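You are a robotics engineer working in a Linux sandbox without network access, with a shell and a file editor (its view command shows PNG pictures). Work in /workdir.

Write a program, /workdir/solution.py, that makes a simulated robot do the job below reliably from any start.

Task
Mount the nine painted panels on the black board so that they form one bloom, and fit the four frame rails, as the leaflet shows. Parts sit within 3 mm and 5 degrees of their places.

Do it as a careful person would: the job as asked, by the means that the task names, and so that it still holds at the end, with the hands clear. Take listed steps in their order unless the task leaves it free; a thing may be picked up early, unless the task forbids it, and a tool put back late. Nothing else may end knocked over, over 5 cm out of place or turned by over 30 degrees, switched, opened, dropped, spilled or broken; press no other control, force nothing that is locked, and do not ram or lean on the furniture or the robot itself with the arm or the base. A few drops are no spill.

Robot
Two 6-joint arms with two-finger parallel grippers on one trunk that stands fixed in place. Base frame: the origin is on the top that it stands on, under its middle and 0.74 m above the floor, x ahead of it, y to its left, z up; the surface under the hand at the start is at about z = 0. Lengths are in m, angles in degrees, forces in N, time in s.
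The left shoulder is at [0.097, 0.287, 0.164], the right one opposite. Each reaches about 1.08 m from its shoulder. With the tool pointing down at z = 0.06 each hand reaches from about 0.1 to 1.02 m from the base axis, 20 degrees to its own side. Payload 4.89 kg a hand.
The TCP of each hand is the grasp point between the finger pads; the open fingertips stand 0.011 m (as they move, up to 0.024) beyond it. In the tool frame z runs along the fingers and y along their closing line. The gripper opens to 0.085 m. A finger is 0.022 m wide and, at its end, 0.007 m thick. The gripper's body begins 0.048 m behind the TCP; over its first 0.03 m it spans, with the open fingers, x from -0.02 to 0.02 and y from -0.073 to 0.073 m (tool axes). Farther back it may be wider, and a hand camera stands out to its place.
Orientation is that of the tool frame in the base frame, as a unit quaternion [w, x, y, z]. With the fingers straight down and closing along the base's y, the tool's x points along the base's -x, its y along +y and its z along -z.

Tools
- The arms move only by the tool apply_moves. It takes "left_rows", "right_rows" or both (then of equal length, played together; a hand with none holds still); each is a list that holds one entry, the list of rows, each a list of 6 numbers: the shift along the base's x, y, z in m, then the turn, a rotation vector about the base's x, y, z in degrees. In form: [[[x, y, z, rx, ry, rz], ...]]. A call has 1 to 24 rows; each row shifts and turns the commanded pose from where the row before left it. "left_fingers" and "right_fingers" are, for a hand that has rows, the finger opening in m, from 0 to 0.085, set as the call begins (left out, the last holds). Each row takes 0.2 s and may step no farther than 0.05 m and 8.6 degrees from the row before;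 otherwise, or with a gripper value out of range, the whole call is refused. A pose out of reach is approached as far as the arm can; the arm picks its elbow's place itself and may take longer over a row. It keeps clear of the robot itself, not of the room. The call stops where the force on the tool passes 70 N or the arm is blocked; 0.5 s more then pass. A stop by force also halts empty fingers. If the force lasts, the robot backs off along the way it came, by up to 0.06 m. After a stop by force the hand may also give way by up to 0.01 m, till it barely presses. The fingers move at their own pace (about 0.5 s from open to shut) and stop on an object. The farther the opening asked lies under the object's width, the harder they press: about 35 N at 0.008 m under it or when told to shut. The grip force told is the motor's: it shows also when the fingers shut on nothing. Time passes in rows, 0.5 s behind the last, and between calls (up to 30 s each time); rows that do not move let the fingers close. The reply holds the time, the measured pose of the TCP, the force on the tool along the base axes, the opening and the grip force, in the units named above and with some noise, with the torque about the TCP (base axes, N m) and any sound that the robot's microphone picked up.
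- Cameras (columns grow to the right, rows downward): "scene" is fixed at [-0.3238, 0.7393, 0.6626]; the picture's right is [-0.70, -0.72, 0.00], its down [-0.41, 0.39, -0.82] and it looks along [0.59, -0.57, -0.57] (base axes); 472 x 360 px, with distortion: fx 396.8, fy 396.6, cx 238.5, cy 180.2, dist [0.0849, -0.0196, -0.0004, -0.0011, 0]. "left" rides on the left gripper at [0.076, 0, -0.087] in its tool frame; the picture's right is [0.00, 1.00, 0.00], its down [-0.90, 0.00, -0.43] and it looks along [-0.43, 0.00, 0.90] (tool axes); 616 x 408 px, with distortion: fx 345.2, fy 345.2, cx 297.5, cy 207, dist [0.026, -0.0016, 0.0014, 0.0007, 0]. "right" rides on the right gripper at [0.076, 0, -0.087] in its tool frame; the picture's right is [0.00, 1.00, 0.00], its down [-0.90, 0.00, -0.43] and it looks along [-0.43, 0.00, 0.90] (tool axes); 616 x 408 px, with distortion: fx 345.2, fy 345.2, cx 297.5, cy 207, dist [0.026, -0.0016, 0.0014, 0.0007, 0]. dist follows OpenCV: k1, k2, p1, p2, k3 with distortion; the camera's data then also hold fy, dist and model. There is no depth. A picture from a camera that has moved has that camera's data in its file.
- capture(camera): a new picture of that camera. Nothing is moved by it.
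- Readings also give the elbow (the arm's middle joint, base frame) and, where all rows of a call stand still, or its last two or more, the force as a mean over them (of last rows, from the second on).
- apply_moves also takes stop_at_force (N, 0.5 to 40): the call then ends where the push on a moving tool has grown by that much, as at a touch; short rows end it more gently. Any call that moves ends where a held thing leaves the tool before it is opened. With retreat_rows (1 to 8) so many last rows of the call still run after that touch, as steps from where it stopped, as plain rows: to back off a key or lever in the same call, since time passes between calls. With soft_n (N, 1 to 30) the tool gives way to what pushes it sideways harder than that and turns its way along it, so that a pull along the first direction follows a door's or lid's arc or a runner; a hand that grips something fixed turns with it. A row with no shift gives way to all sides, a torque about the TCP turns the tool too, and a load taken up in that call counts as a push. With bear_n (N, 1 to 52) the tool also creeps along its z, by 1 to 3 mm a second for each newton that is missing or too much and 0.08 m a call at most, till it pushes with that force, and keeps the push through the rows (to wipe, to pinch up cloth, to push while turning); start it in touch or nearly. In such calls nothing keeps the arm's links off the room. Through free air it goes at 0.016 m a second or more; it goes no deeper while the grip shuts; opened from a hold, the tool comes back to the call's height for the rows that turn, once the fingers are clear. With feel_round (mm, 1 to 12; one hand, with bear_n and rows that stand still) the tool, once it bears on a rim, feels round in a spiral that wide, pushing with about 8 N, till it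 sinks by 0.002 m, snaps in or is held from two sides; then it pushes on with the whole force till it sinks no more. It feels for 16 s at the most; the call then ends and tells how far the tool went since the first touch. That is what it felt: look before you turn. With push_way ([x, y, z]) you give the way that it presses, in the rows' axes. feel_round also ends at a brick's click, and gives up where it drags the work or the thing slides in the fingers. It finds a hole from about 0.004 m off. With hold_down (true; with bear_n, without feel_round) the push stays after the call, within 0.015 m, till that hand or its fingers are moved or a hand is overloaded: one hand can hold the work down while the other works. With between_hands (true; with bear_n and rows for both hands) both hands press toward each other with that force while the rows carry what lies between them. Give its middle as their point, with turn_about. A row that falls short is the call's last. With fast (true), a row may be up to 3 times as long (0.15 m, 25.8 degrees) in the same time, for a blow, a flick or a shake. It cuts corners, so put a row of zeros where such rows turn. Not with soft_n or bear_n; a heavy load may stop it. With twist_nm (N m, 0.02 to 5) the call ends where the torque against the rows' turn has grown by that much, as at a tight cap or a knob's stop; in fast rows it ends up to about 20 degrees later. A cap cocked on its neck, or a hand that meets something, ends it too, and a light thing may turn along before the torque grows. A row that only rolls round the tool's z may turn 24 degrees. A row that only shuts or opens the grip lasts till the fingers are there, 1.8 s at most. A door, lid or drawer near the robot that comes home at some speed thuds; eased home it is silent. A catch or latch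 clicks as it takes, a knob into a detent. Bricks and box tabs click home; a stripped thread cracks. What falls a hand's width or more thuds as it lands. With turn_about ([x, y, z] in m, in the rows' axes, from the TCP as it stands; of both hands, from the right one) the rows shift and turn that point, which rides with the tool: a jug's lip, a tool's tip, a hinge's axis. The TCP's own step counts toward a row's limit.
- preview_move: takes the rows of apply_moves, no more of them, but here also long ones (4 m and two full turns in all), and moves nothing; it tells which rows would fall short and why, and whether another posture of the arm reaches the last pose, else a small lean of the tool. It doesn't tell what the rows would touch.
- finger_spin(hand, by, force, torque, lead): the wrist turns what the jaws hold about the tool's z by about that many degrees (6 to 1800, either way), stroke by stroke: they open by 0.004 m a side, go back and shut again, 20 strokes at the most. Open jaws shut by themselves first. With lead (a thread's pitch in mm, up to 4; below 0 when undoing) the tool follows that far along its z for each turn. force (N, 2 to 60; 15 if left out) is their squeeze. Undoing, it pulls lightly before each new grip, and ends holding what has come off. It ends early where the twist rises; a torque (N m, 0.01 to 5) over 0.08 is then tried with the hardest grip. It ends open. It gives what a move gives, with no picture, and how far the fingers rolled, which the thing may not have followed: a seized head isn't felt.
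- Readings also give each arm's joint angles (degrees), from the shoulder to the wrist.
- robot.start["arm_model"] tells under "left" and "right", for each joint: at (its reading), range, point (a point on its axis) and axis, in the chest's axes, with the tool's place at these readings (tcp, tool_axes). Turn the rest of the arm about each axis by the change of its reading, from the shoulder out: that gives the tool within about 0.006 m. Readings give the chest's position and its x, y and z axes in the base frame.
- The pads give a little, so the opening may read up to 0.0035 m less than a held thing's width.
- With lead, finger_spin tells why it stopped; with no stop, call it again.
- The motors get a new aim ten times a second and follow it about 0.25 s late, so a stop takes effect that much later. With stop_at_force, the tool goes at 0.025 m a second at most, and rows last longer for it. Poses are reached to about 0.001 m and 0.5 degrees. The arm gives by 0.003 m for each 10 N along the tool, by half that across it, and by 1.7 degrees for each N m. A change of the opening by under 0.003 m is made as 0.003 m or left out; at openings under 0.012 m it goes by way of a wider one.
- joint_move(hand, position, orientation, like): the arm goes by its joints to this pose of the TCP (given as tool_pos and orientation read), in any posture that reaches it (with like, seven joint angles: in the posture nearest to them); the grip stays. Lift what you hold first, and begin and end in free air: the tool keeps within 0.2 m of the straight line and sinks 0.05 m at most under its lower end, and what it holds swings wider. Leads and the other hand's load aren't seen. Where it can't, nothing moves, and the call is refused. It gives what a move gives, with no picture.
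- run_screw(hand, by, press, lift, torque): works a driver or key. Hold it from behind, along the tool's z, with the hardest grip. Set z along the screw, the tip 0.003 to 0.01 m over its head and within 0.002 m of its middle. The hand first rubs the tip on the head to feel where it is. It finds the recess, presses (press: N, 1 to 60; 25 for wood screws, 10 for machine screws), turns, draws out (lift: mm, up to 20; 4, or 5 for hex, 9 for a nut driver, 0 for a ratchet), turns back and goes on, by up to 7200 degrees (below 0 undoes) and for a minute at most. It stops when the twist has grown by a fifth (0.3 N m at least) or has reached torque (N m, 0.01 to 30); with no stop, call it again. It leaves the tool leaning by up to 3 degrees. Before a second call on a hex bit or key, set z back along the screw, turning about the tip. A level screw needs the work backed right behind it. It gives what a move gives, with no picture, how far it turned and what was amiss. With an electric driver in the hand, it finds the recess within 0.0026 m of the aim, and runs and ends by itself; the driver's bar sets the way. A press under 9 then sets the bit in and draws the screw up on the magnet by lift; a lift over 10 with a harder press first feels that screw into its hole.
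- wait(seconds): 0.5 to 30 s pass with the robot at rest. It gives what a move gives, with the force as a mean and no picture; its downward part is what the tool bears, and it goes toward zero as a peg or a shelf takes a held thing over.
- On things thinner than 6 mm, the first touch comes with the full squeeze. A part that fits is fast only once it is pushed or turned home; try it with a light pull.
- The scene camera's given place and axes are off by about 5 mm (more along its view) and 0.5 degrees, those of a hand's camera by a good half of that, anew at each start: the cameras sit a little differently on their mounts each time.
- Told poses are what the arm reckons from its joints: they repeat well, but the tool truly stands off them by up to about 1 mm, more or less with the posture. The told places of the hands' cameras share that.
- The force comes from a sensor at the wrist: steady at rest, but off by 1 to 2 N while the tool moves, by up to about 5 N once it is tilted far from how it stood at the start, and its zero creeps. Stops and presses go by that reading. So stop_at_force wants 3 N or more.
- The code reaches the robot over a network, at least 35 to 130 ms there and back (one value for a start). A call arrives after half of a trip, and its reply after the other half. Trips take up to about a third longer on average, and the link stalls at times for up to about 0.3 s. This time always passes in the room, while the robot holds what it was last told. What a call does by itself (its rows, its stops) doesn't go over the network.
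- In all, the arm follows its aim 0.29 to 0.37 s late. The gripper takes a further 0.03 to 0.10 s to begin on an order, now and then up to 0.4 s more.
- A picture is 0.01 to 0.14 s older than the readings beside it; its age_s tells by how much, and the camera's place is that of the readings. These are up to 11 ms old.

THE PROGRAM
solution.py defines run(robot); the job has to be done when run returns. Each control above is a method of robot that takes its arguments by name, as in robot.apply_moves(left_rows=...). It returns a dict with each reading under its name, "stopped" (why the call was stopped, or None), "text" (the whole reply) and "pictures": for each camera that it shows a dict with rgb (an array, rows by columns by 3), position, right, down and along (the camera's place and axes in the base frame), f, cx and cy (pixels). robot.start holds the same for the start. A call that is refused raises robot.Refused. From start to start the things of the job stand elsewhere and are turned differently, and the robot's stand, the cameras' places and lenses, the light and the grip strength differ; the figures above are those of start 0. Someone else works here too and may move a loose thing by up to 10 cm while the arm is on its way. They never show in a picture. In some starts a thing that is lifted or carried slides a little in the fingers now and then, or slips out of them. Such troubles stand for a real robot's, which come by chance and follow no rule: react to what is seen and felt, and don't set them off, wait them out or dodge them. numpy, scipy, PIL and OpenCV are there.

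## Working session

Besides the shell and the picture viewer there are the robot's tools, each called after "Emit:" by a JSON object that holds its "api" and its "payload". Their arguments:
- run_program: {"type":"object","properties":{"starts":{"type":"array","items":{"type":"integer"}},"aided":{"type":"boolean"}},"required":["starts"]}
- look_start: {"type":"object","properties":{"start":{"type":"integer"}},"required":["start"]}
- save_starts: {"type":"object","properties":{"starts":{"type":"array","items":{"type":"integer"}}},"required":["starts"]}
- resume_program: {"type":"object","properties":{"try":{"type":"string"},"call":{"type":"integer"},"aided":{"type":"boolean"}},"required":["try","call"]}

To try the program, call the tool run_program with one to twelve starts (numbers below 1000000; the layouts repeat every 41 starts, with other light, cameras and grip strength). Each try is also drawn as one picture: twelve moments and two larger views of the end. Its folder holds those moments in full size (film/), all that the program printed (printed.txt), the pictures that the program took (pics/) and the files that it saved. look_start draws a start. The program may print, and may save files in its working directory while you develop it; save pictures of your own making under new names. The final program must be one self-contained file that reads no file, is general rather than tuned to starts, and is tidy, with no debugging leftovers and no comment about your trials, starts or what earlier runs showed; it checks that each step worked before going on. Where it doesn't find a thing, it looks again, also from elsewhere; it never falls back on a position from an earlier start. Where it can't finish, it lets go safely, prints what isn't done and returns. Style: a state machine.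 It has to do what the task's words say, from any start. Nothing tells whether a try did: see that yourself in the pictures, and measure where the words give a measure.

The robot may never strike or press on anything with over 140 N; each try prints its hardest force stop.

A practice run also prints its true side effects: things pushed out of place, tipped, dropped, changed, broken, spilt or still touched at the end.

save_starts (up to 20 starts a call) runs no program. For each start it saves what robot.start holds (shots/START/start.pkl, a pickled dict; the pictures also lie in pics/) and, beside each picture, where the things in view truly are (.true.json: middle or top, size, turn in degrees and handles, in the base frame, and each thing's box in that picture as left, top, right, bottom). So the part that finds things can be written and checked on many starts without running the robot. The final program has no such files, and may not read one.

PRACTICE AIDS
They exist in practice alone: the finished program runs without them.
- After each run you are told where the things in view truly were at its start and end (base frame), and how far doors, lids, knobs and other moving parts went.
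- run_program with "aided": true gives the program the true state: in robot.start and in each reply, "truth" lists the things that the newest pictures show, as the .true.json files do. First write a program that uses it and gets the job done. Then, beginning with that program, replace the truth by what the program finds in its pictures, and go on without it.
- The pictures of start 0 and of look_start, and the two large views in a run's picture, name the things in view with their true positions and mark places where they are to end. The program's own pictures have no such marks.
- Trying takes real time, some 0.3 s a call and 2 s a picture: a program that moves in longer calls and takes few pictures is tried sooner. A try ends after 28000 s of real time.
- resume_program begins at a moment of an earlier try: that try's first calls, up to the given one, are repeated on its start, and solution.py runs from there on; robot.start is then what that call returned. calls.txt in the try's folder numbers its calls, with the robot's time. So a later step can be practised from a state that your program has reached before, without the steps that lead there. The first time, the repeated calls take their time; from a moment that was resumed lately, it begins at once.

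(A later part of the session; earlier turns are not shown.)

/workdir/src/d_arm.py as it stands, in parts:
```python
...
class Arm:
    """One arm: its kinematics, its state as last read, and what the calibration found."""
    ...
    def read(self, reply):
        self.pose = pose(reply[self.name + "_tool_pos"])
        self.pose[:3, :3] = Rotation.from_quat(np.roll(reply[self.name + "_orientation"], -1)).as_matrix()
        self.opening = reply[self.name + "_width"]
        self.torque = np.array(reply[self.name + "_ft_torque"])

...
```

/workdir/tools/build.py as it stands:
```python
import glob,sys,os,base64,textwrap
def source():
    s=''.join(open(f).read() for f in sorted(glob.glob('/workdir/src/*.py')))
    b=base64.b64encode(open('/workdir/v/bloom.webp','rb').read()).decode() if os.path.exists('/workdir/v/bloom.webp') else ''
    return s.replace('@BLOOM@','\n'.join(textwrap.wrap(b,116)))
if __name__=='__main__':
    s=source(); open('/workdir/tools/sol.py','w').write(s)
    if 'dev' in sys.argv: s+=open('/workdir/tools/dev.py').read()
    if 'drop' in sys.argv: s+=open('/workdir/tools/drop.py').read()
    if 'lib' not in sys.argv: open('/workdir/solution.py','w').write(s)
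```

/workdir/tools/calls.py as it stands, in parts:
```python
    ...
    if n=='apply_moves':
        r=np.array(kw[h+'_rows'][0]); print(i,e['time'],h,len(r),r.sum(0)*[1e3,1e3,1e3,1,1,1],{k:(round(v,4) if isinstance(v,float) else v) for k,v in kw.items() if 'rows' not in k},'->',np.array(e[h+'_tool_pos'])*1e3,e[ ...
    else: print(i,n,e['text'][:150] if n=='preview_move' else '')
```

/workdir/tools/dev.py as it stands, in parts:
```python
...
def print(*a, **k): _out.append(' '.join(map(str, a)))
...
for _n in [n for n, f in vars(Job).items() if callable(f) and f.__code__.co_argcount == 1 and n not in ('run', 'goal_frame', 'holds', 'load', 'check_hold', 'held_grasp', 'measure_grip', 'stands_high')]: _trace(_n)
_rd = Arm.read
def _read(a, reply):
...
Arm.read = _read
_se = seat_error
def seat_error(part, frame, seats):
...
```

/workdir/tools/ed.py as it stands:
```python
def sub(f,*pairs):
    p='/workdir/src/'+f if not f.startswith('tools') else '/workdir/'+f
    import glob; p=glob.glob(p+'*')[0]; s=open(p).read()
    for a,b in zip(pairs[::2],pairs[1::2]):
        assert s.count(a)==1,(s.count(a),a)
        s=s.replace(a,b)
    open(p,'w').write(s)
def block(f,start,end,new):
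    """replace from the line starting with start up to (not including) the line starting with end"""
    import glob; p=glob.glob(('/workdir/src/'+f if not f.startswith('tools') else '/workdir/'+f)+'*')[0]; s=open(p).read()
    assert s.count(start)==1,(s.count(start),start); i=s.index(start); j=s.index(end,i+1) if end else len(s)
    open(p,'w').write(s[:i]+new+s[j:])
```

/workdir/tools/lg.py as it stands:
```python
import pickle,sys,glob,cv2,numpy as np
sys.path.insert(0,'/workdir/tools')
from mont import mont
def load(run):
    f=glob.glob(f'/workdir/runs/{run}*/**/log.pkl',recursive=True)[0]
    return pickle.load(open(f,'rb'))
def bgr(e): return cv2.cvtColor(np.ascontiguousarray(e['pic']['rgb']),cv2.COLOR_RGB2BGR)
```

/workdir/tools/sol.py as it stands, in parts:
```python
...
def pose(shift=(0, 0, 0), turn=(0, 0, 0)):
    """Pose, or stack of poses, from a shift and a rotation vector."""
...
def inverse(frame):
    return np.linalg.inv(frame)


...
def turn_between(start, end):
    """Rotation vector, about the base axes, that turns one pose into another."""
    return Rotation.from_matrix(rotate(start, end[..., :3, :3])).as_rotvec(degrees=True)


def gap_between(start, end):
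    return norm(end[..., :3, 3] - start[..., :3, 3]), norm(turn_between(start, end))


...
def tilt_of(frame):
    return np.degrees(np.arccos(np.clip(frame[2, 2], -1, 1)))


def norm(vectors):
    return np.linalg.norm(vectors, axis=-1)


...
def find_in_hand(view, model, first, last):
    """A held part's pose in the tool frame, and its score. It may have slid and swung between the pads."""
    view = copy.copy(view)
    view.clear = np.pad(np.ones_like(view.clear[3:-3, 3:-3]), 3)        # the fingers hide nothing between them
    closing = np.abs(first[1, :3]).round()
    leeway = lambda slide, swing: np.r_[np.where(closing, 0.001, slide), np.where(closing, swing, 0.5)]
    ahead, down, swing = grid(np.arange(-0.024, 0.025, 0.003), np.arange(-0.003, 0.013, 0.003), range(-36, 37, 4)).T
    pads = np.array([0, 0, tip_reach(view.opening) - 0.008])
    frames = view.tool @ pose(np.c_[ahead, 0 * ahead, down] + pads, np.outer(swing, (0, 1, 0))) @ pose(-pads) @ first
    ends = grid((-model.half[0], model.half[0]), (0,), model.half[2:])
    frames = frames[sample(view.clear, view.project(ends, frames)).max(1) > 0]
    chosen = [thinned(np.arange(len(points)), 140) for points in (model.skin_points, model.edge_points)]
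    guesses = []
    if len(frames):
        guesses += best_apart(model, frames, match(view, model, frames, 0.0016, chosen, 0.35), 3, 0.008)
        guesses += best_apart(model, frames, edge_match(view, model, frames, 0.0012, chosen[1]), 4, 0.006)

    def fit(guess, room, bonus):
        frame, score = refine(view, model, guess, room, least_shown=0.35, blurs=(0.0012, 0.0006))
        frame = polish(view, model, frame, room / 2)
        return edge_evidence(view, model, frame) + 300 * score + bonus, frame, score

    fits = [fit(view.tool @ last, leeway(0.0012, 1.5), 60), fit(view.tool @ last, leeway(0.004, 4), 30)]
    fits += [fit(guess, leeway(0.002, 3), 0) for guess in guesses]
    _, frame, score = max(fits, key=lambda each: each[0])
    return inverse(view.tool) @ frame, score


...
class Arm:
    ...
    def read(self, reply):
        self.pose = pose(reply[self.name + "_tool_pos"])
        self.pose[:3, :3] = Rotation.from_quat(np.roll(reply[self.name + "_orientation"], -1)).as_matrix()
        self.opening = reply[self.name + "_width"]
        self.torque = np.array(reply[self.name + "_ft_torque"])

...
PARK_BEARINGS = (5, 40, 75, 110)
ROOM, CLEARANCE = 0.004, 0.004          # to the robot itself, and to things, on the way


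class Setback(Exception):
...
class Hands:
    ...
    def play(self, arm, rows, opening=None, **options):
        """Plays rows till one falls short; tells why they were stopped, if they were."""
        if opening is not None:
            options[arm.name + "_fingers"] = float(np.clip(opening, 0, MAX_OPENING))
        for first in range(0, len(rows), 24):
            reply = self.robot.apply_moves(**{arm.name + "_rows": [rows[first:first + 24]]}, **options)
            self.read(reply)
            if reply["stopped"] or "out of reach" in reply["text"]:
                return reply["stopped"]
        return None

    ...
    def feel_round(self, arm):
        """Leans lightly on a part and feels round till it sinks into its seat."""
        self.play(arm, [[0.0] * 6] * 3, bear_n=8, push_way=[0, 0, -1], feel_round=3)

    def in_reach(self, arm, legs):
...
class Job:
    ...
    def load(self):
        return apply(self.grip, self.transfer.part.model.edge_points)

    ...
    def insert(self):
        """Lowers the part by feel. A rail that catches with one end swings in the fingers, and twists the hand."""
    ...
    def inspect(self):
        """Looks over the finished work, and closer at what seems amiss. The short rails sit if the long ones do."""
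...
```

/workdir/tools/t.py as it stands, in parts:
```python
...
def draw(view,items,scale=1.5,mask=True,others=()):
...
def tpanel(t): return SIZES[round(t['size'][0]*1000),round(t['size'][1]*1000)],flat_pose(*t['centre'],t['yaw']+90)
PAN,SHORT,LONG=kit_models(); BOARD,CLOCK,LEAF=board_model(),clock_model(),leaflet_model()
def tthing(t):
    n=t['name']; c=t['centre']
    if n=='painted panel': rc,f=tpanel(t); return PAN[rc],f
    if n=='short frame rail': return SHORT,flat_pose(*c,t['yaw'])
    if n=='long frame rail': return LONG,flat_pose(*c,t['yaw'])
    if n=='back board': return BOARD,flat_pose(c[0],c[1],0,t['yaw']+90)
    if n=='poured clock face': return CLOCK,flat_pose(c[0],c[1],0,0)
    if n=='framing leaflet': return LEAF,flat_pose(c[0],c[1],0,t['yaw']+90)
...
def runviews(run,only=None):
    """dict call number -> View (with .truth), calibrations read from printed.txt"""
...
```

```bash
cd /workdir && python3 - <<'E'
import pickle,glob,numpy as np
np.set_printoptions(precision=1,suppress=True,linewidth=200)
st,log=pickle.load(open('runs/035_start674/log.pkl','rb'))
for i in (405,407,410,411):
    print(i,[l for l in log[i-1][2]['text'].split('\n') if not l.startswith(('left_','right_','chest','time'))])
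# how the first lift after feel_round deviates
for f in sorted(glob.glob('runs/03[2-5]_*/log.pkl')):
    st,log=pickle.load(open(f,'rb'))
    for i,(n,kw,e) in enumerate(log):
        if kw.get('feel_round') and log[i+1][0]=='wait':
            h=next(k[:-5] for k in kw if k.endswith('_rows'))
            p=np.array(e[h+'_tool_pos']); F=e[h+'_contact_force']
            for j in range(i+1,i+9):
                n2,k2,e2=log[j]
                if n2=='apply_moves':
                    r=np.array(k2[h+'_rows'][0]).sum(0)[:3]
                    if r[2]>0.01:
                        print(f[5:17],i+1,'F',F,'stop',(e['stopped'] or '')[28:50],'dev',(np.array(e2[h+'_tool_pos'])-p-r)*1e3,'F before',Fb); break
                    p=np.array(e2[h+'_tool_pos']); Fb=e2[h+'_contact_force']
E
```

```text
405 ["left joints allow a turn about the tool's z of: [130.0, -210.0]", 'the left tool went since the first touch: [0.0005, -0.0001, -0.0102]', 'stopped in row 3 (left hand): it sank and bears again, or is held from two sides; the commanded pose is now the measured one']
407 ["left joints allow a turn about the tool's z of: [130.0, -210.0]", 'the left tool went since the first touch: [-0.0012, 0.0009, -0.0014]']
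410 ["left joints allow a turn about the tool's z of: [130.0, -210.0]"]
411 ["left joints allow a turn about the tool's z of: [130.0, -210.0]"]
032_start434 329 F [3.1, -0.7, 0.8] stop ): it sank and bears a dev [-0.2  0.2  0.1] F before [1.0, -0.1, -0.6]
032_start434 395 F [-5.1, 2.1, 6.4] stop  dev [ 2.6 -0.6 -3. ] F before [-3.6, 0.8, 2.1]
032_start434 427 F [-0.3, 1.2, 0.8] stop ): it sank and bears a dev [-0.5  0.2 -0.3] F before [3.8, -1.4, 0.4]
032_start440 398 F [0.8, 1.3, 0.5] stop ): it sank and bears a dev [-0.5 -0.4  0.3] F before [-0.4, 0.8, 0.2]
032_start440 433 F [-0.3, 0.1, 1.7] stop : it sank and bears ag dev [ 1.   0.4 -0.4] F before [-2.5, -0.1, 2.0]
032_start440 467 F [1.2, 0.0, 0.0] stop ): it sank and bears a dev [-1.   0.  -0.7] F before [2.7, 0.4, 2.3]
032_start454 404 F [1.7, 1.7, 1.4] stop : it sank and bears ag dev [-1.6 -0.2 -1. ] F before [5.0, 0.6, 0.9]
032_start454 437 F [-0.4, -1.5, -0.2] stop : it sank and bears ag dev [ 0.7 -0.2  0. ] F before [-2.4, 0.0, 1.2]
032_start455 398 F [0.5, -0.1, 0.5] stop ): it sank and bears a dev [0.1 0.1 0.1] F before [0.7, 0.6, -0.1]
032_start456 398 F [0.6, 0.3, 1.4] stop ): it sank and bears a dev [-1.1  0.  -0.8] F before [3.6, -0.8, 1.1]
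032_start459 131 F [1.6, 0.4, 1.0] stop : it sank and bears ag dev [-0.8 -0.4  0.4] F before [3.6, -0.8, 1.1]
032_start459 144 F [-0.5, 0.6, 3.0] stop : it sank and bears ag dev [ 0.   0.  -0.5] F before [3.6, -0.8, 1.1]
032_start459 157 F [3.0, -2.2, 10.0] stop  dev [-1.1 -0.3 -2.9] F before [3.6, -0.8, 1.1]
032_start459 171 F [4.1, -0.7, 8.3] stop  dev [-1.7 -0.4 -3.6] F before [3.6, -0.8, 1.1]
032_start459 207 F [0.5, -2.0, 7.0] stop  dev [-1.1 -0.6 -2.5] F before [0.6, 0.4, -0.2]
032_start459 243 F [0.2, -3.0, 7.9] stop  dev [ 0.   0.3 -3. ] F before [0.6, 0.4, -0.2]
032_start459 257 F [1.1, 0.8, 8.2] stop  dev [-0.8 -0.6 -3. ] F before [0.8, 0.9, -0.1]
032_start459 350 F [0.1, 3.3, 6.5] stop  dev [-0.1 -0.4 -2.2] F before [0.8, 0.9, -0.1]
032_start459 364 F [0.6, 2.5, 1.8] stop : it sank and bears ag dev [ 0.   0.1 -0.3] F before [0.8, 1.4, 0.1]
032_start459 429 F [0.0, 2.0, 0.9] stop : it sank and bears ag dev [ 0.2 -0.3 -0.2] F before [0.1, 3.0, -0.9]
032_start459 479 F [3.8, 0.2, 8.0] stop  dev [-1.5 -0.6 -3.2] F before [0.1, 3.0, -0.9]
032_start459 493 F [2.2, 3.4, 6.2] stop  dev [-1.  -0.6 -2.3] F before [1.0, 2.1, -0.2]
032_start459 529 F [-1.7, -0.8, 8.2] stop  dev [-0.1 -0.5 -2.4] F before [1.0, 2.1, -0.2]
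032_start459 543 F [-1.2, -0.9, 6.4] stop  dev [-0.2 -0.1 -2.8] F before [1.0, 2.1, -0.2]
032_start459 557 F [-3.6, -1.7, 8.2] stop  dev [ 0.9  0.8 -1.8] F before [1.0, 2.1, -0.2]
032_start459 571 F [1.5, -2.2, 7.3] stop  dev [-1.3  0.7 -2.3] F before [1.1, 0.9, -0.8]
032_start459 622 F [-2.5, -0.1, 6.5] stop  dev [ 0.1  0.3 -2. ] F before [1.1, 0.9, -0.8]
032_start459 636 F [-0.1, 1.7, 1.6] stop : it sank and bears ag dev [ 0.2 -0.5 -0.6] F before [1.1, 0.9, -0.8]
032_start459 649 F [1.6, 1.5, 1.9] stop : it sank and bears ag dev [-0.8  0.2 -0.9] F before [1.1, 0.9, -0.8]
032_start459 662 F [-2.2, 3.4, 6.8] stop  dev [ 0.1 -0.6 -2.3] F before [1.1, 0.9, -0.8]
032_start459 699 F [-1.0, 0.6, 5.5] stop  dev [-0.5 -0.6 -1.9] F before [1.6, 1.8, -1.3]
032_start459 739 F [2.2, 5.1, 3.4] stop  dev [-0.2 -2.3 -2.2] F before [1.6, 1.8, -1.3]
032_start459 753 F [1.9, -0.1, 5.4] stop  dev [-0.2  0.6 -1.8] F before [1.6, 1.8, -1.3]
032_start459 767 F [1.8, 0.0, 6.3] stop  dev [-0.2  0.4 -2.1] F before [1.6, 1.8, -1.3]
032_start459 782 F [3.0, 4.5, 3.4] stop  dev [-1.6 -1.3 -2.6] F before [1.6, 1.8, -1.3]
032_start459 820 F [-1.5, -3.0, 5.8] stop  dev [ 0.1  0.4 -1.8] F before [1.6, 1.8, -1.3]
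032_start459 834 F [-1.5, -5.1, 7.1] stop  dev [ 0.3  0.3 -2. ] F before [1.6, 1.8, -1.3]
032_start459 848 F [-1.3, -3.0, 6.2] stop  dev [ 0.2  0.  -2.6] F before [1.6, 1.8, -1.3]
032_start459 862 F [-1.3, -2.1, 6.2] stop  dev [-0.1  0.5 -1.6] F before [1.6, 1.8, -1.3]
032_start459 899 F [1.9, 0.7, 5.4] stop  dev [-1.5  0.3 -2.2] F before [1.6, 1.8, -1.3]
032_start459 913 F [1.2, -2.7, 8.4] stop  dev [ 0.1  0.3 -2.3] F before [1.6, 1.8, -1.3]
032_start459 927 F [1.9, -0.1, 5.4] stop  dev [-0.8  0.1 -2.6] F before [1.6, 1.8, -1.3]
032_start459 941 F [1.8, -1.7, 8.3] stop  dev [-0.9  0.4 -2.3] F before [1.6, 1.8, -1.3]
032_start459 978 F [2.3, -0.3, 7.6] stop  dev [-1.5  0.  -2.7] F before [0.5, 2.1, -1.1]
032_start459 1015 F [1.1, 5.6, 7.1] stop  dev [-1.4 -2.3 -2.9] F before [0.5, 2.1, -1.1]
032_start459 1054 F [-0.1, 6.2, 6.9] stop  dev [-0.1 -2.5 -2.6] F before [0.5, 2.1, -1.1]
032_start459 1068 F [0.9, 3.8, -0.5] stop : it sank and bears ag dev [ 1.1 -0.7 -0.2] F before [0.5, 2.1, -1.1]
032_start459 1081 F [-1.6, 1.8, 6.4] stop  dev [ 0.5 -0.6 -2.8] F before [0.5, 2.1, -1.1]
032_start459 1095 F [2.2, -0.5, 7.0] stop  dev [-1.2  0.1 -2.6] F before [0.5, 2.1, -1.1]
032_start459 1131 F [2.0, 2.9, -1.0] stop : it sank and bears ag dev [-0.7 -0.1  0.2] F before [1.6, 2.4, -1.3]
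032_start459 1167 F [5.2, 1.6, 8.1] stop  dev [-2.2  0.  -2.9] F before [1.6, 2.4, -1.3]
032_start459 1181 F [4.8, 5.5, 9.5] stop  dev [-1.  -2.9 -4.1] F before [1.4, 1.7, -0.6]
032_start459 1261 F [2.1, 1.2, 0.9] stop : it sank and bears ag dev [-0.1 -0.1 -0.1] F before [1.4, 1.7, -0.6]
032_start459 1274 F [-1.1, -3.4, 9.7] stop  dev [ 0.1  0.8 -3.6] F before [1.4, 1.7, -0.6]
032_start459 1288 F [2.6, -0.8, 6.8] stop  dev [-0.9  1.  -2. ] F before [1.4, 1.7, -0.6]
032_start459 1302 F [0.9, 3.3, 6.5] stop  dev [ 0.1 -1.  -2.1] F before [1.2, 1.6, -0.6]
032_start459 1347 F [-2.4, -1.2, 10.9] stop  dev [ 0.2  0.8 -2.6] F before [1.2, 1.6, -0.6]
032_start459 1357 F [1.8, 2.5, 1.2] stop : it sank and bears ag dev [ 0.1  0.  -0.5] F before [1.2, 1.6, -0.6]
032_start459 1366 F [1.7, 2.2, 1.4] stop : it sank and bears ag dev [-0.1 -0.4 -0.1] F before [1.2, 1.6, -0.6]
032_start459 1459 F [0.6, 0.2, 6.4] stop  dev [-0.1 -0.1 -2.4] F before [1.2, 1.6, -0.6]
032_start459 1473 F [-1.3, 1.4, 7.3] stop  dev [-1.  -0.1 -2.4] F before [1.2, 1.6, -0.6]
032_start459 1487 F [-1.7, 0.1, 8.0] stop  dev [ 0.2 -0.2 -2.3] F before [1.2, 1.6, -0.6]
032_start459 1501 F [-2.4, -0.5, 10.4] stop  dev [-0.7  0.1 -3.4] F before [1.2, 1.6, -0.6]
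032_start459 1559 F [0.5, -0.9, 7.0] stop  dev [ 0.2  0.7 -1.9] F before [1.2, 1.6, -0.6]
032_start459 1604 F [-0.3, 0.1, 7.5] stop  dev [ 0.5  0.3 -2.9] F before [1.2, 1.6, -0.6]
032_start459 1618 F [-1.5, 0.1, 7.7] stop  dev [ 0.3  0.2 -2.1] F before [1.2, 1.6, -0.6]
032_start459 1632 F [-0.4, -0.9, 7.9] stop  dev [ 0.   0.1 -3. ] F before [1.2, 1.6, -0.6]
032_start459 1646 F [-1.1, 0.0, 7.0] stop  dev [ 0.1  0.1 -2. ] F before [1.2, 1.6, -0.6]
032_start459 1708 F [-5.1, 2.1, 8.2] stop  dev [ 1.3 -0.2 -1.8] F before [1.1, 2.2, 0.1]
032_start459 1744 F [-1.0, -3.9, 11.3] stop  dev [ 0.6  1.  -2.7] F before [1.1, 2.2, 0.1]
032_start459 1758 F [4.0, 0.7, 9.1] stop  dev [-1.6  0.3 -2.6] F before [1.4, 2.4, 0.4]
032_start459 1856 F [3.0, -0.5, 8.2] stop  dev [-1.3  0.4 -1.9] F before [1.6, 2.2, 0.4]
032_start459 1892 F [4.9, 1.1, 7.3] stop  dev [-1.2 -0.5 -2.7] F before [2.4, 1.7, 0.7]
032_start459 1928 F [-0.1, 2.2, 8.0] stop  dev [-0.4 -0.4 -1.3] F before [2.4, 1.7, 0.7]
032_start459 1942 F [6.8, -0.8, 6.9] stop  dev [-1.9 -0.2 -2.5] F before [1.6, 2.5, 0.4]
032_start459 1990 F [3.7, 4.4, 5.9] stop  dev [-1.5 -0.9 -2.4] F before [2.4, 2.2, -0.5]
032_start459 2048 F [5.9, 0.9, 9.6] stop  dev [-1.7 -0.5 -2.9] F before [2.4, 2.2, -0.5]
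032_start459 2271 F [-1.8, 2.1, 8.0] stop  dev [ 0.  -0.5 -1.8] F before [2.4, 2.2, -0.5]
032_start459 2285 F [2.5, 1.7, 2.8] stop : it sank and bears ag dev [-0.8 -0.7 -0.3] F before [2.4, 2.2, -0.5]
032_start459 2298 F [3.1, 1.3, 10.9] stop  dev [ 0.2 -1.3 -3.3] F before [1.7, 1.6, 1.9]
032_start459 2347 F [-0.9, -0.2, 7.3] stop  dev [-0.1 -0.1 -2.5] F before [1.7, 1.6, 1.9]
032_start459 2361 F [1.0, 1.6, 8.3] stop  dev [-0.2  0.  -2.5] F before [1.6, 1.4, 1.2]
032_start459 2460 F [0.7, 2.1, 2.4] stop : it sank and bears ag dev [-0.3 -0.4 -0.3] F before [1.6, 1.4, 1.2]
032_start459 2473 F [1.4, 2.3, 2.6] stop : it sank and bears ag dev [ 0.  -0.2  0.2] F before [1.6, 1.4, 1.2]
032_start459 2486 F [1.5, 2.2, 2.9] stop : it sank and bears ag dev [-0.4 -0.4  0.1] F before [1.6, 1.4, 1.2]
032_start459 2499 F [0.7, 2.7, 2.5] stop : it sank and bears ag dev [-0.2 -0.3  0. ] F before [1.6, 1.4, 1.2]
032_start459 2534 F [4.1, 3.5, 6.5] stop  dev [-1.3 -1.  -2.4] F before [1.6, 1.4, 1.2]
032_start459 2557 F [4.3, 1.8, 6.2] stop  dev [-1.  -0.8 -2.4] F before [1.5, 1.8, 0.2]
032_start459 2651 F [-1.1, 0.6, 8.7] stop  dev [ 0.4 -0.3 -2.6] F before [1.5, 1.8, 0.2]
032_start459 2665 F [-3.8, 6.1, 8.3] stop  dev [ 1.2 -1.5 -3.1] F before [0.6, 2.4, 1.7]
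032_start459 2705 F [1.8, -0.2, 7.1] stop  dev [-0.5  0.8 -2.3] F before [0.6, 2.4, 1.7]
032_start459 2719 F [2.5, -0.4, 7.7] stop  dev [-0.5 -0.6 -2.7] F before [1.2, 3.3, -0.6]
032_start459 2756 F [4.3, 3.7, 9.9] stop  dev [-1.5 -1.4 -3. ] F before [1.2, 3.3, -0.6]
032_start459 2770 F [2.0, 6.3, 8.5] stop  dev [-0.6 -2.  -2.9] F before [1.1, 1.8, 1.1]
032_start459 2823 F [4.3, -0.8, 8.7] stop  dev [-2.  -0.2 -2.5] F before [1.6, 1.3, 1.7]
032_start459 2892 F [2.2, 0.6, 3.9] stop : it sank and bears ag dev [-0.6 -0.3 -0.4] F before [1.6, 1.3, 1.7]
032_start459 2905 F [3.1, 3.4, 2.8] stop : it sank and bears ag dev [-0.4 -0.4  0.3] F before [1.6, 1.6, 1.5]
032_start459 2969 F [-2.9, 1.4, 11.2] stop  dev [ 0.1 -0.4 -2.3] F before [1.6, 1.6, 1.5]
032_start459 2983 F [-0.8, 0.3, 8.2] stop  dev [ 0.2  0.1 -2. ] F before [1.6, 1.6, 1.5]
032_start459 2997 F [-0.8, 1.0, 7.8] stop  dev [ 0.   0.4 -2.5] F before [1.6, 1.6, 1.5]
032_start459 3011 F [-0.5, 0.6, 7.5] stop  dev [-0.3 -0.4 -2.1] F before [1.6, 1.6, 1.5]
032_start459 3047 F [-2.0, 0.7, 8.1] stop  dev [-0.2 -0.1 -2.1] F before [1.6, 1.6, 1.5]
032_start459 3061 F [-2.3, 2.0, 8.2] stop  dev [ 0.5  0.1 -1.9] F before [1.6, 1.6, 1.5]
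032_start459 3075 F [-2.3, 0.1, 9.0] stop  dev [ 0.2  0.4 -2.9] F before [1.6, 1.6, 1.5]
032_start459 3089 F [-3.2, -0.4, 11.5] stop  dev [-0.2 -0.2 -3. ] F before [0.2, 1.5, 1.6]
032_start459 3126 F [-0.9, 0.1, 7.9] stop  dev [ 0.2  0.  -2.5] F before [0.2, 1.5, 1.6]
032_start459 3140 F [-1.7, 0.7, 7.6] stop  dev [ 0.1  0.1 -2.7] F before [0.2, 1.5, 1.6]
032_start459 3154 F [-2.7, 0.9, 8.8] stop  dev [ 0.3 -0.3 -2.4] F before [0.2, 1.5, 1.6]
032_start459 3168 F [-0.2, -0.9, 7.0] stop  dev [-0.3  0.1 -2.6] F before [0.2, 1.5, 1.6]
032_start466 418 F [1.9, -0.7, 0.9] stop : it sank and bears ag dev [ 0.1 -0.4  0.2] F before [-3.0, -0.5, 1.1]
032_start466 447 F [-2.1, -5.2, 3.7] stop  dev [-0.7  1.2 -1.8] F before [3.6, -1.3, 1.0]
032_start486 404 F [4.3, -6.3, 8.3] stop  dev [-1.9  0.7 -3. ] F before [1.2, 0.8, 1.5]
032_start486 462 F [-1.3, -0.6, 1.1] stop ): it sank and bears a dev [ 1.3 -0.1 -0.5] F before [-5.1, -1.0, 1.8]
032_start487 332 F [-0.1, 1.0, -0.1] stop ): it sank and bears a dev [ 0.7 -1.1 -0.6] F before [0.2, -0.8, -0.5]
032_start487 422 F [1.2, 0.4, 0.1] stop : it sank and bears ag dev [ 0.3  0.1 -0.2] F before [-1.6, 0.5, 0.2]
032_start488 450 F [0.3, 0.8, 2.7] stop ): it sank and bears a dev [-0.4  0.1 -0.1] F before [2.0, 0.6, 2.3]
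032_start488 487 F [-1.7, 1.9, 2.5] stop ): it sank and bears a dev [-0.1 -0.3  0. ] F before [-2.4, 2.1, 2.6]
032_start489 157 F [9.4, -3.7, 4.8] stop  dev [-3.   1.6 -2.9] F before [-0.4, -1.2, -0.9]
032_start489 364 F [1.7, 1.5, 0.3] stop ): it sank and bears a dev [ 0.6 -0.9 -0.7] F before [-0.5, 1.9, 0.9]
032_start489 394 F [0.0, -0.7, 1.0] stop ): it sank and bears a dev [ 0.4  0.  -1.1] F before [-3.4, -0.4, 1.2]
032_start489 424 F [-1.3, 0.1, 0.2] stop ): it sank and bears a dev [-0.1  0.5 -0.1] F before [2.1, -0.4, 1.7]
032_start490 301 F [6.7, 9.9, 9.0] stop  dev [-3.  -2.5 -3.5] F before [-0.1, -0.8, 0.6]
032_start490 408 F [-1.7, -0.1, 1.9] stop ): it sank and bears a dev [ 0.3  0.4 -0.5] F before [-0.4, 2.1, 2.3]
032_start490 438 F [1.2, -1.2, 2.2] stop ): it sank and bears a dev [-1.3  0.1 -0.7] F before [3.2, -0.8, 3.1]
032_start490 467 F [-5.1, -0.7, 10.3] stop  dev [ 1.3 -0.6 -3.4] F before [-2.3, 0.2, 2.0]
033_start459 508 F [-1.5, 1.5, 0.0] stop : it sank and bears ag dev [ 0.2 -0.5  0.1] F before [-2.2, 1.4, 0.2]
033_start459 565 F [2.0, 0.9, 0.2] stop : it sank and bears ag dev [-1.6  0.3 -0.8] F before [4.4, 0.1, 1.2]
033_start496 328 F [0.3, 0.4, 1.8] stop : it sank and bears ag dev [ 0.1 -0.4  0.3] F before [0.1, 0.4, 0.5]
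033_start496 447 F [0.5, -0.7, 0.5] stop : it sank and bears ag dev [-0.1  1.6  0.4] F before [0.1, 2.9, 0.3]
033_start497 124 F [-0.1, 2.5, -0.3] stop : it sank and bears ag dev [ 0.  -0.6 -0.1] F before [-0.9, 1.4, -1.0]
033_start497 428 F [-0.5, -0.3, -0.7] stop : it sank and bears ag dev [-0.1  1.7  0.1] F before [0.0, 3.0, -0.5]
033_start497 528 F [-0.4, 1.0, -0.7] stop : it sank and bears ag dev [ 0.8  0.3 -0.7] F before [-2.8, 1.1, -0.3]
033_start497 647 F [7.7, -3.0, 6.6] stop  dev [-4.8  1.7 -4.1] F before [3.8, 0.1, 1.9]
033_start501 440 F [-0.8, -1.4, -0.4] stop ): it sank and bears a dev [-0.3 -0.1  0.3] F before [-1.1, -3.0, 0.6]
035_start656 376 F [6.5, 2.9, 7.6] stop  dev [-1.9  0.8 -3.3] F before [-0.3, -0.4, 0.2]
035_start656 407 F [0.6, -1.2, 0.7] stop ): it sank and bears a dev [-1.1  0.2 -0.9] F before [3.6, -2.4, 1.1]
035_start656 436 F [-2.2, -0.8, 1.5] stop ): it sank and bears a dev [ 0.7  0.  -0.3] F before [-5.0, -0.7, 1.8]
035_start658 339 F [0.7, 1.4, 1.2] stop ): it sank and bears a dev [ 0.  -2.1  0. ] F before [0.2, 0.4, 0.0]
035_start658 370 F [9.2, 10.2, 5.2] stop  dev [-3.2 -2.8 -3.8] F before [0.5, 4.0, 2.1]
035_start658 401 F [0.1, 1.4, 1.0] stop ): it sank and bears a dev [-1.1 -0.4 -0.7] F before [2.9, 0.0, 1.2]
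035_start658 432 F [-1.0, -1.0, 0.4] stop ): it sank and bears a dev [ 0.2  0.1 -0.4] F before [-2.4, 0.2, 0.1]
035_start662 363 F [-1.0, -1.8, 0.6] stop ): it sank and bears a dev [-0.2  1.4 -0.2] F before [-0.1, 1.3, 0.7]
035_start662 393 F [-0.6, 0.8, 1.1] stop ): it sank and bears a dev [-0.8  0.7 -0.7] F before [2.7, -2.6, 0.7]
035_start662 423 F [-2.2, 0.0, 1.1] stop ): it sank and bears a dev [ 1.1 -0.4  0.1] F before [-3.8, 0.1, 0.9]
035_start663 130 F [2.2, -5.1, 10.1] stop  dev [-1.   2.  -4.2] F before [-3.8, 0.1, 0.9]
035_start663 392 F [1.4, 2.7, 6.8] stop  dev [-1.5 -0.5 -3.6] F before [-0.2, 2.9, 1.9]
035_start663 423 F [0.2, 0.3, 1.4] stop ): it sank and bears a dev [ 0.8  0.2 -0.8] F before [-3.8, -0.3, 1.7]
035_start666 451 F [-0.5, 0.0, 0.7] stop : it sank and bears ag dev [ 0.8  0.1 -0.4] F before [-3.4, 0.3, 0.6]
035_start668 343 F [-1.0, -0.5, 0.6] stop : it sank and bears ag dev [ 0.1 -2.2  0.4] F before [0.2, -2.6, 0.2]
035_start668 406 F [-1.5, -0.3, 1.1] stop ): it sank and bears a dev [-0.6 -0.3 -0.3] F before [2.6, -0.9, 1.2]
035_start668 435 F [0.0, 0.7, 0.1] stop ): it sank and bears a dev [-0.1  0.1 -0. ] F before [-2.0, -0.3, 1.4]
035_start669 374 F [-1.2, -2.5, 0.1] stop : it sank and bears ag dev [-1.   2.5  0.1] F before [-1.1, -0.6, -1.0]
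035_start669 410 F [-7.9, 0.0, 10.1] stop  dev [ 2.4  0.1 -3.1] F before [-4.4, -0.1, 1.0]
035_start670 325 F [-1.2, -1.7, 0.8] stop ): it sank and bears a dev [-0.5 -0.1 -0.2] F before [-1.1, -2.5, 0.8]
035_start670 355 F [-3.9, 2.9, 4.6] stop  dev [ 0.6 -1.  -1.5] F before [-1.1, -2.5, 0.8]
035_start670 395 F [1.9, -0.7, 1.2] stop ): it sank and bears a dev [-1.4 -0.3 -0.6] F before [4.5, -1.0, 1.2]
035_start670 425 F [-13.7, -4.6, 11.8] stop  dev [ 5.2  1.2 -3.1] F before [-5.8, -1.6, 1.9]
035_start672 361 F [7.0, 2.1, 5.3] stop  dev [-3.1  0.4 -3.3] F before [0.3, -0.4, -0.5]
035_start672 397 F [-1.0, 0.8, 1.4] stop : it sank and bears ag dev [ 0.5 -0.2  0.3] F before [-4.1, 0.7, 1.6]
035_start672 432 F [-0.6, 0.0, -0.3] stop ): it sank and bears a dev [-1.2 -0.2 -0.7] F before [2.5, -0.2, 0.6]
035_start674 407 F [13.4, 1.6, 5.8] stop  dev [-4.5  0.7 -2.8] F before [-2.6, 0.3, -0.3]
035_start674 446 F [-0.9, -0.7, 0.5] stop ): it sank and bears a dev [ 0.3  0.2 -0.5] F before [-1.9, -1.1, 1.2]
035_start674 478 F [1.8, -0.3, 0.8] stop ): it sank and bears a dev [-1.6  0.  -0.7] F before [4.6, -1.2, 1.5]
035_start675 371 F [3.4, 3.3, 4.7] stop  dev [-1.  -3.3 -2.8] F before [-0.8, -0.9, -0.4]
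035_start675 405 F [-0.4, -2.2, 0.5] stop ): it sank and bears a dev [ 0.2  1.5 -0.8] F before [0.6, 2.0, 0.7]
035_start675 447 F [-0.2, -1.3, 1.0] stop : it sank and bears ag dev [ 1.2 -0.5 -0.5] F before [-4.0, 0.3, 1.0]
035_start675 482 F [-1.8, -0.9, 1.9] stop ): it sank and bears a dev [ 0.1 -0.5 -0.4] F before [-4.0, 0.3, 1.0]
035_start675 493 F [-0.8, -0.2, 0.9] stop ): it sank and bears a dev [-1.4  0.3 -0.4] F before [1.4, -2.0, 1.8]
035_start677 449 F [-0.3, 0.2, 1.8] stop ): it sank and bears a dev [-0.1 -0.2 -0.3] F before [-1.8, 2.5, 2.8]
```

```bash
cd /workdir && cat > /tmp/e.py <<'E'
import sys; sys.path.insert(0,'/workdir/tools')
from ed import *
sub('d','''        self.torque = np.array(''','''        self.force = np.array(reply[self.name + "_contact_force"])
        self.torque = np.array(''')
sub('f','''        """Leans lightly on a part and feels round till it sinks into its seat."""
        self.play(arm, [[0.0] * 6] * 3, bear_n=8, push_way=[0, 0, -1], feel_round=3)
''','''        """Leans lightly on a part and feels round till it sinks into its seat. If it doesn't, the hand eases off."""
        if not self.play(arm, [[0.0] * 6] * 3, bear_n=8, push_way=[0, 0, -1], feel_round=3):
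            self.play(arm, [[*(GIVE * arm.force), 0.0, 0.0, 0.0], [0.0] * 6])
''')
sub('f','''ROOM, CLEARANCE = 0.004, 0.004          # to the robot itself, and to things, on the way
''','''ROOM, CLEARANCE = 0.004, 0.004          # to the robot itself, and to things, on the way
GIVE = 0.0003                           # how far the hand yields to a push of one newton
''')
E
python3 /tmp/e.py && python3 - <<'E'
p='/workdir/tools/dev.py'; s=open(p).read()
a=s.index('_rd = Arm.read'); b=s.index('_se = seat_error')
open(p,'w').write(s[:a]+s[b:])
E
python3 tools/build.py lib; cat tools/t.py | head -60; grep -n "^ *1[01][0-9] " runs/035_start663/trace.txt | sed 's/  */ /g' | cut -c1-200
```

```text
import sys; sys.path.insert(0,'/workdir/tools')
import build; open('/workdir/tools/sol.py','w').write(build.source())
from sol import *
from lg import load,bgr,mont
import pickle,json,glob,time,re
np.set_printoptions(precision=3,suppress=True,linewidth=170)
def start(k): return pickle.load(open(f'/workdir/shots/{k}/start.pkl','rb'))
def draw(view,items,scale=1.5,mask=True,others=()):
    im=cv2.cvtColor((view.rgb*view.balance).clip(0,255).astype(np.uint8),cv2.COLOR_RGB2BGR)
    im=cv2.resize(im,None,fx=scale,fy=scale,interpolation=cv2.INTER_CUBIC)
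    if mask:
        c,_=cv2.findContours(cv2.resize(view.clear,None,fx=scale,fy=scale).round().astype(np.uint8),cv2.RETR_LIST,cv2.CHAIN_APPROX_SIMPLE); cv2.drawContours(im,c,-1,(0,255,255),1)
    for it in items:
        m,f=it[:2]; ch=unhidden(view,m,f,others)[1]; ch=ch[edge_weights(m,eyes_in(view,f[None]))[0,ch]>0]
        for u in view.project(m.edge_points[ch],f):
            if np.abs(u).max()<5000: cv2.circle(im,tuple(np.round(((u+.5)*scale-.5)*16).astype(int)),14,(255,0,255),-1,cv2.LINE_AA,4)
        if len(it)>2:
            u=view.project(np.zeros((1,3)),f)[0]*scale
            if np.abs(u).max()<5000: cv2.putText(im,it[2],tuple(u.astype(int)),0,.45,(0,0,0),3); cv2.putText(im,it[2],tuple(u.astype(int)),0,.45,(255,255,255),1)
    return im
SIZES={(round(w*1000),round(d*1000)):(r,c) for r,(x,d) in enumerate(ROWS) for c,(y,w) in enumerate(COLUMNS)}
def tpanel(t): return SIZES[round(t['size'][0]*1000),round(t['size'][1]*1000)],flat_pose(*t['centre'],t['yaw']+90)
PAN,SHORT,LONG=kit_models(); BOARD,CLOCK,LEAF=board_model(),clock_model(),leaflet_model()
def tthing(t):
    n=t['name']; c=t['centre']
    if n=='painted panel': rc,f=tpanel(t); return PAN[rc],f
    if n=='short frame rail': return SHORT,flat_pose(*c,t['yaw'])
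    if n=='long frame rail': return LONG,flat_pose(*c,t['yaw'])
    if n=='back board': return BOARD,flat_pose(c[0],c[1],0,t['yaw']+90)
    if n=='poured clock face': return CLOCK,flat_pose(c[0],c[1],0,0)
    if n=='framing leaflet': return LEAF,flat_pose(c[0],c[1],0,t['yaw']+90)
def tthings(truth): return [x for x in map(tthing,truth) if x]
def views(run,k,cal=None):
    L=load(run); arms={h:Arm(h,start(k)) for h in('left','right')}; V=[]
    if cal: arms['left'].correction,arms['left'].board=pickle.load(open(cal,'rb'))
    for e in L:
        a=arms[e['cam']]; a.opening=e.get('opening',.085); v=View(e['pic'],a); tc=v.table_colour()
        if tc is not None: v.balance=np.float32(TABLE_RGB/tc)
        V.append(v)
    return L,V
def unpack(e):
    e=dict(e)
    if 'pictures' in e: e['pictures']={c:{k:(cv2.imdecode(v,1) if k=='rgb' else v) for k,v in p.items()} for c,p in e['pictures'].items()}
    return e
def runviews(run,only=None):
    """dict call number -> View (with .truth), calibrations read from printed.txt"""
    d=glob.glob(f'/workdir/runs/{run}*')[0]; st,log=pickle.load(open(d+'/log.pkl','rb')); arms={h:Arm(h,st) for h in('left','right')}
    for l in open(d+('/trace.txt' if run>'012' else '/printed.txt')):
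        m=re.match(r'\s+(left|right) (\[.*)',l)
        if m and 'none' not in l:
            x=np.array(re.findall(r'-?\d+\.\d*',m[2]),float).reshape(4,3); arms[m[1]].mount=(CAMERA_MOUNT if run>'012' else arms[m[1]].mount)@pose(x[0]/1000,x[1]); arms[m[1]].board=pose(x[2]/1000,x[3])
    V={}
    for i,(name,kw,e) in enumerate(log,1):
        if 'left_tool_pos' in e:
            for a in arms.values(): a.read(e)
        if name=='capture' and (only is None or i in only):
            a=arms[kw['camera']]; o=arms['left' if a.name=='right' else 'right']
            v=View(unpack(e)['pictures'][a.name],a,np.concatenate([a.links()[:4],o.links(),POST]),0.8*np.r_[LINK_RADII[:4],LINK_RADII,POST_RADII]); tc=v.table_colour()
            if tc is not None: a.balance=TABLE_RGB/tc
            v.balance=np.float32(a.balance); v.truth=e.get('truth'); v.cam=camera_pose(e['pictures'][a.name]); v.tc=tc; v.n=i; V[i]=v
14: 101 170s cpu 0.0 choose>plan panel 9 try 1
15: 101 170s cpu 0.2 plan>approach left panel 9 at [0.511 0.085 0.009] w 0.048 tilt 0 cost 0.0 open 0.070 out 0.000 rel 0.0 SEAT
16: 101 174s cpu 0.5 approach>grasp err [-0.5 0.3 -0.2] -0.1 tilt 0.0/0
17: 107 180s cpu 0.0 grasp>lift w 0.0480 F [0.3 0.1 0.6]
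18: 114 196s cpu 0.7 align>align B [0.1 0.1] 0.04 slid [ 3.5 -0.2 -3.3] [ 0.1 -28. -0.3] rel 0.0 err [4.1 0.2 3. ] 0.4 tilt 28.4/0
19: 118 200s cpu 0.7 align>align B [ 0.3 -0.3] -0.01 slid [-3.8 -0.1 7.6] [ 0.1 -0.2 -0. ] rel 0.0 err [ 2.6 -0.3 -4.3] 0.1 tilt 0.2/28
```

```bash
cd /workdir && sed -n 60,80p tools/t.py; cat > tools/x.py <<'E'
from t import *
V=runviews('035_start663',range(100,140)); print(list(V))
m=PAN[2,2]; ims=[]
ks=[k for k in V if k>=114][:3]
for k in ks:
    v=V[k]; t=[t for t in v.truth if t['name']=='painted panel' and tpanel(t)[0]==(2,2)][0]
    print(k,t['centre'],t['yaw'],t['tilt'])
    ims.append(draw(v,[],1.0))
v=V[ks[0]]; t=[t for t in v.truth if t['name']=='painted panel' and tpanel(t)[0]==(2,2)][0]; f=tpanel(t)[1]
first=inverse(v.tool)@f
g,s=find_in_hand(v,m,first,first); print(s,turn_between(first,g),(g-first)[:3,3]*1000)
ims=[cv2.resize(i[100:400,150:450],None,fx=1.6,fy=1.6,interpolation=cv2.INTER_CUBIC) for i in [ims[0],draw(v,[(m,f)],1.0),ims[1]]]
cv2.imwrite('/workdir/v/a.png',np.hstack(ims))
E
cd tools && python3 x.py
```

```text
            v.balance=np.float32(a.balance); v.truth=e.get('truth'); v.cam=camera_pose(e['pictures'][a.name]); v.tc=tc; v.n=i; V[i]=v
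    return V
def sheet(V,items=lambda v:[],cols=3,scale=.85,out='/workdir/v/a.png'):
    ims=[]
    for v in V:
        im=draw(v,items(v),scale); cv2.putText(im,f'{v.n} {v.arm.name}',(6,16),0,.55,(0,0,255),2); ims.append(im)
    mont(ims,cols,1,out)
def plan_view(TT,label='',S=650,y0=None):
    b=[f for m,f in TT if m.name=='board'][0]; y0=b[1,3]+.55
    im=np.full((int(.85*S),int(1.15*S),3),235,np.uint8); px=lambda P:np.c_[(y0-P[:,1])*S,(.78-P[:,0])*S].round().astype(np.int32)
    for y in(.42,-.42): cv2.circle(im,tuple(px(np.array([[.06,y]]))[0]),int(.075*S),(90,90,90),-1)
    cv2.circle(im,tuple(px(np.zeros((1,2)))[0]),int(.045*S),(90,90,90),-1)
    for m,f in TT:
        for s in m.solids: cv2.polylines(im,[cv2.convexHull(px(s.at(f).corners))],True,(0,0,0),1)
        cv2.putText(im,m.name[-1] if m.patterned else m.name[0],tuple(px(f[None,:2,3])[0]+[-4,4]),0,.45,(0,0,255),1)
    cv2.putText(im,label,(5,20),0,.7,(255,0,0),2); return im
[101, 107, 116, 120, 124, 132, 136]
116 [0.271, -0.029, 0.058] -90.0 0
120 [0.269, -0.03, 0.054] -90.0 28
124 [0.27, -0.03, 0.062] -90.0 29
0.4458327848643351 [ 0.19  -0.253 -0.15 ] [-0.536 -0.114  1.325]
```

View /workdir/v/a.png

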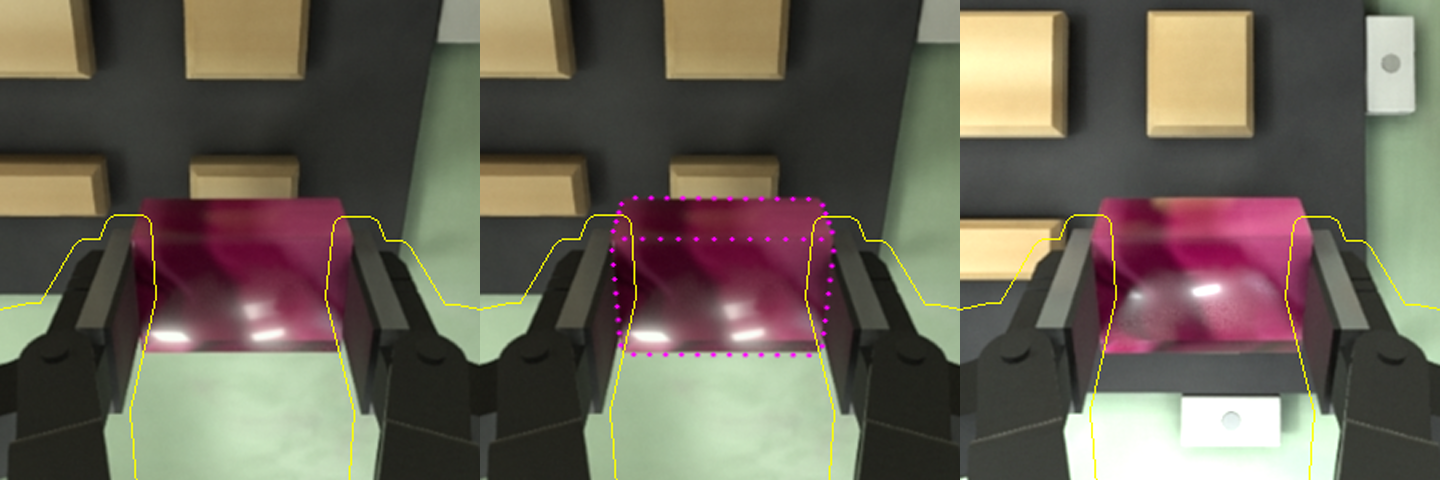

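```bash
cd /workdir && cat > tools/inhand.py <<'E'
from t import *
import sol,inspect
src=inspect.getsource(sol.find_in_hand).replace("    _, frame, score = max(fits","    global FITS; FITS=fits\n    _, frame, score = max(fits")
exec(src,sol.__dict__)
out=[]
for d in sys.argv[1:]:
    run=d.split('/')[-1]
    st,log=pickle.load(open(d+'/log.pkl','rb'))
    cases=[]; lastcap=None; pend=None
    for i,(n,kw,e) in enumerate(log,1):
        if n=='capture':
            if pend and kw['camera']==pend[0] and abs(e[pend[0]+'_width'] if pend[0]+'_width' in e else pend[3])>0: cases.append((pend,i))
            pend=None; lastcap=e
        if n=='apply_moves':
            h=next(k[:-5] for k in kw if k.endswith('_rows'))
            if h+'_fingers' in kw and not np.any(kw[h+'_rows']):
                pend=None
                if e[h+'_grasp_force']>10 and e[h+'_width']>0.012 and lastcap.get('truth'):
                    T=pose(e[h+'_tool_pos']); T[:3,:3]=Rotation.from_quat(np.roll(e[h+'_orientation'],-1)).as_matrix()
                    ts=[t for t in lastcap['truth'] if t['name'] in('painted panel','short frame rail','long frame rail') and t['tilt']<2]
                    if ts:
                        t=min(ts,key=lambda t:norm(t['centre']-T[:3,3]))
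                        if norm(t['centre']-T[:3,3])<0.09: pend=(h,T,t,e[h+'_width'])
    V=runviews(run,[i for _,i in cases])
    for (h,T,t,w),i in cases:
        v=V[i]
        if abs(v.opening-w)>0.003: continue
        m,f=tthing(t); first=inverse(T)@f; exp=v.tool@first
        ts=[u for u in v.truth if u['name']==t['name'] and np.allclose(u['size'],t['size'])]
        if not ts: continue
        u=min(ts,key=lambda u:norm(u['centre']-exp[:3,3]))
        g,s=sol.find_in_hand(v,m,first,first); F=sol.FITS
        rec=[(val,sc,*gap_between(exp,fr),norm(fr[:3,3]-u['centre']),abs(tilt_of(fr)-u['tilt'])) for val,fr,sc in F]
        out.append((run,i,m.name,norm(u['centre']-exp[:3,3]),abs(u['tilt']-tilt_of(exp)),np.array(rec)))
pickle.dump(out,open(f'/tmp/inhand_{sys.argv[1].split("/")[-1]}.pkl','wb'))
E
cd tools; rm -f /tmp/inhand_*; R=($(ls -d ../runs/02[236]_* ../runs/032_* ../runs/035_* | grep -v 032_start459)); n=${#R[@]}; echo $n; (OMP_NUM_THREADS=1 python3 inhand.py ${R[@]:0:$((n/2))} &  OMP_NUM_THREADS=1 python3 inhand.py ${R[@]:$((n/2))}; wait) 2>&1 | tail -5
python3 - <<'E'
import pickle,glob,numpy as np
np.set_printoptions(precision=1,suppress=True,linewidth=200)
O=sum((pickle.load(open(f,'rb')) for f in glob.glob('/tmp/inhand_*.pkl')),[])
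print(len(O))
for run,i,name,d,a,R in O:
    far=(R[:,2]>0.004)|(R[:,3]>5)
    moved=d>0.004 or a>5
    if not far.any() or far.all(): 
        if moved: print('M?',run,i,name,round(d*1e3,1),round(a,1),far.astype(int))
        continue
    k=np.where(far,R[:,0],-1e9).argmax(); j=np.where(~far,R[:,0],-1e9).argmax(); mg=R[k,0]-R[j,0]
    if moved or mg>-25: print('MOVED' if moved else 'still',run,i,name,f'true {d*1e3:.1f}mm {a:.0f}deg | margin {mg:.0f} stay {R[j,0]:.0f}/{R[j,1]:.2f} far {R[k,0]:.0f}/{R[k,1]:.2f} by {R[k,2]*1e3:.1f}mm {R[k,3]:.0f}deg err {R[k,4]*1e3:.1f} {R[k,5]:.0f}')
E
```

```text
51
650
M? 026_start449 480 long rail 106.7 0.1 [0 0]
MOVED 032_start434 323 long rail true 107.7mm 0deg | margin 167 stay -93/0.21 far 74/0.29 by 22.5mm 20deg err 105.7 20
still 032_start440 427 long rail true 1.0mm 1deg | margin 36 stay 580/0.77 far 616/0.79 by 4.1mm 2deg err 3.2 0
M? 032_start454 121 panel 9 8.2 0.3 [1 1 1 1 1 1 1 1 1]
still 032_start454 325 short rail true 3.1mm 3deg | margin -17 stay 674/0.87 far 657/0.88 by 4.3mm 4deg err 1.3 1
still 032_start454 431 long rail true 2.8mm 3deg | margin -19 stay 629/0.79 far 609/0.80 by 4.7mm 3deg err 2.1 0
still 032_start486 160 panel 1 true 0.8mm 0deg | margin -13 stay 476/0.64 far 463/0.62 by 2.8mm 13deg err 2.2 14
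still 032_start488 192 panel 9 true 3.5mm 1deg | margin -12 stay 444/0.50 far 432/0.52 by 4.2mm 0deg err 1.1 1
M? 035_start666 245 panel 8 4.6 0.1 [1 1 1 1 1 1 1 1 1]
M? 035_start666 323 panel 5 5.2 0.4 [1 1 1 1 1 1 1 1 1]
MOVED 035_start674 440 panel 7 true 46.0mm 5deg | margin 241 stay 47/0.05 far 289/0.71 by 28.9mm 23deg err 19.0 26
MOVED 035_start675 365 long rail true 144.1mm 0deg | margin -36 stay -217/0.12 far -253/0.15 by 5.3mm 5deg err 144.8 5
MOVED 035_start675 437 long rail true 4.6mm 5deg | margin 167 stay 502/0.78 far 669/0.79 by 6.6mm 6deg err 2.1 1
still 035_start677 578 long rail true 3.6mm 3deg | margin 9 stay 579/0.77 far 588/0.76 by 4.7mm 3deg err 1.4 0
still 022_start412 318 panel 8 true 3.3mm 0deg | margin -0 stay 550/0.74 far 549/0.75 by 4.2mm 0deg err 1.0 0
M? 022_start420 106 panel 9 6.9 0.6 [1 1 1 1 1 1 1 1 1]
still 022_start420 242 panel 6 true 1.8mm 0deg | margin -16 stay 525/0.75 far 509/0.74 by 2.2mm 5deg err 1.2 5
still 022_start421 322 panel 5 true 3.6mm 0deg | margin 218 stay 429/0.71 far 647/0.73 by 4.3mm 0deg err 1.2 0
MOVED 022_start421 407 long rail true 5.2mm 5deg | margin 166 stay 482/0.79 far 648/0.79 by 6.8mm 5deg err 2.1 0
M? 022_start423 263 panel 6 4.2 2.6 [1 1 1 1 1 1 1 1 1]
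M? 022_start424 249 panel 6 5.3 0.2 [1 1 1 1 1 1 1 1 1]
still 022_start424 489 long rail true 3.9mm 3deg | margin 38 stay 553/0.72 far 591/0.73 by 4.8mm 2deg err 0.9 1
M? 023_start429 369 long rail 143.3 0.1 [0 0]
still 023_start429 432 long rail true 2.7mm 1deg | margin 13 stay 560/0.78 far 573/0.78 by 7.0mm 4deg err 4.5 2
MOVED 023_start430 374 long rail true 376.5mm 0deg | margin 26 stay -229/0.09 far -203/0.13 by 5.4mm 8deg err 375.8 8
M? 023_start433 345 long rail 386.9 0.5 [0 0]
MOVED 023_start434 342 long rail true 107.7mm 0deg | margin 170 stay -84/0.21 far 86/0.29 by 22.1mm 20deg err 105.7 20
MOVED 023_start435 348 long rail true 303.7mm 0deg | margin 119 stay -122/0.10 far -3/0.11 by 4.6mm 6deg err 303.9 5
M? 023_start444 269 panel 4 6.0 0.9 [1 1 1 1 1 1 1 1 1]
```

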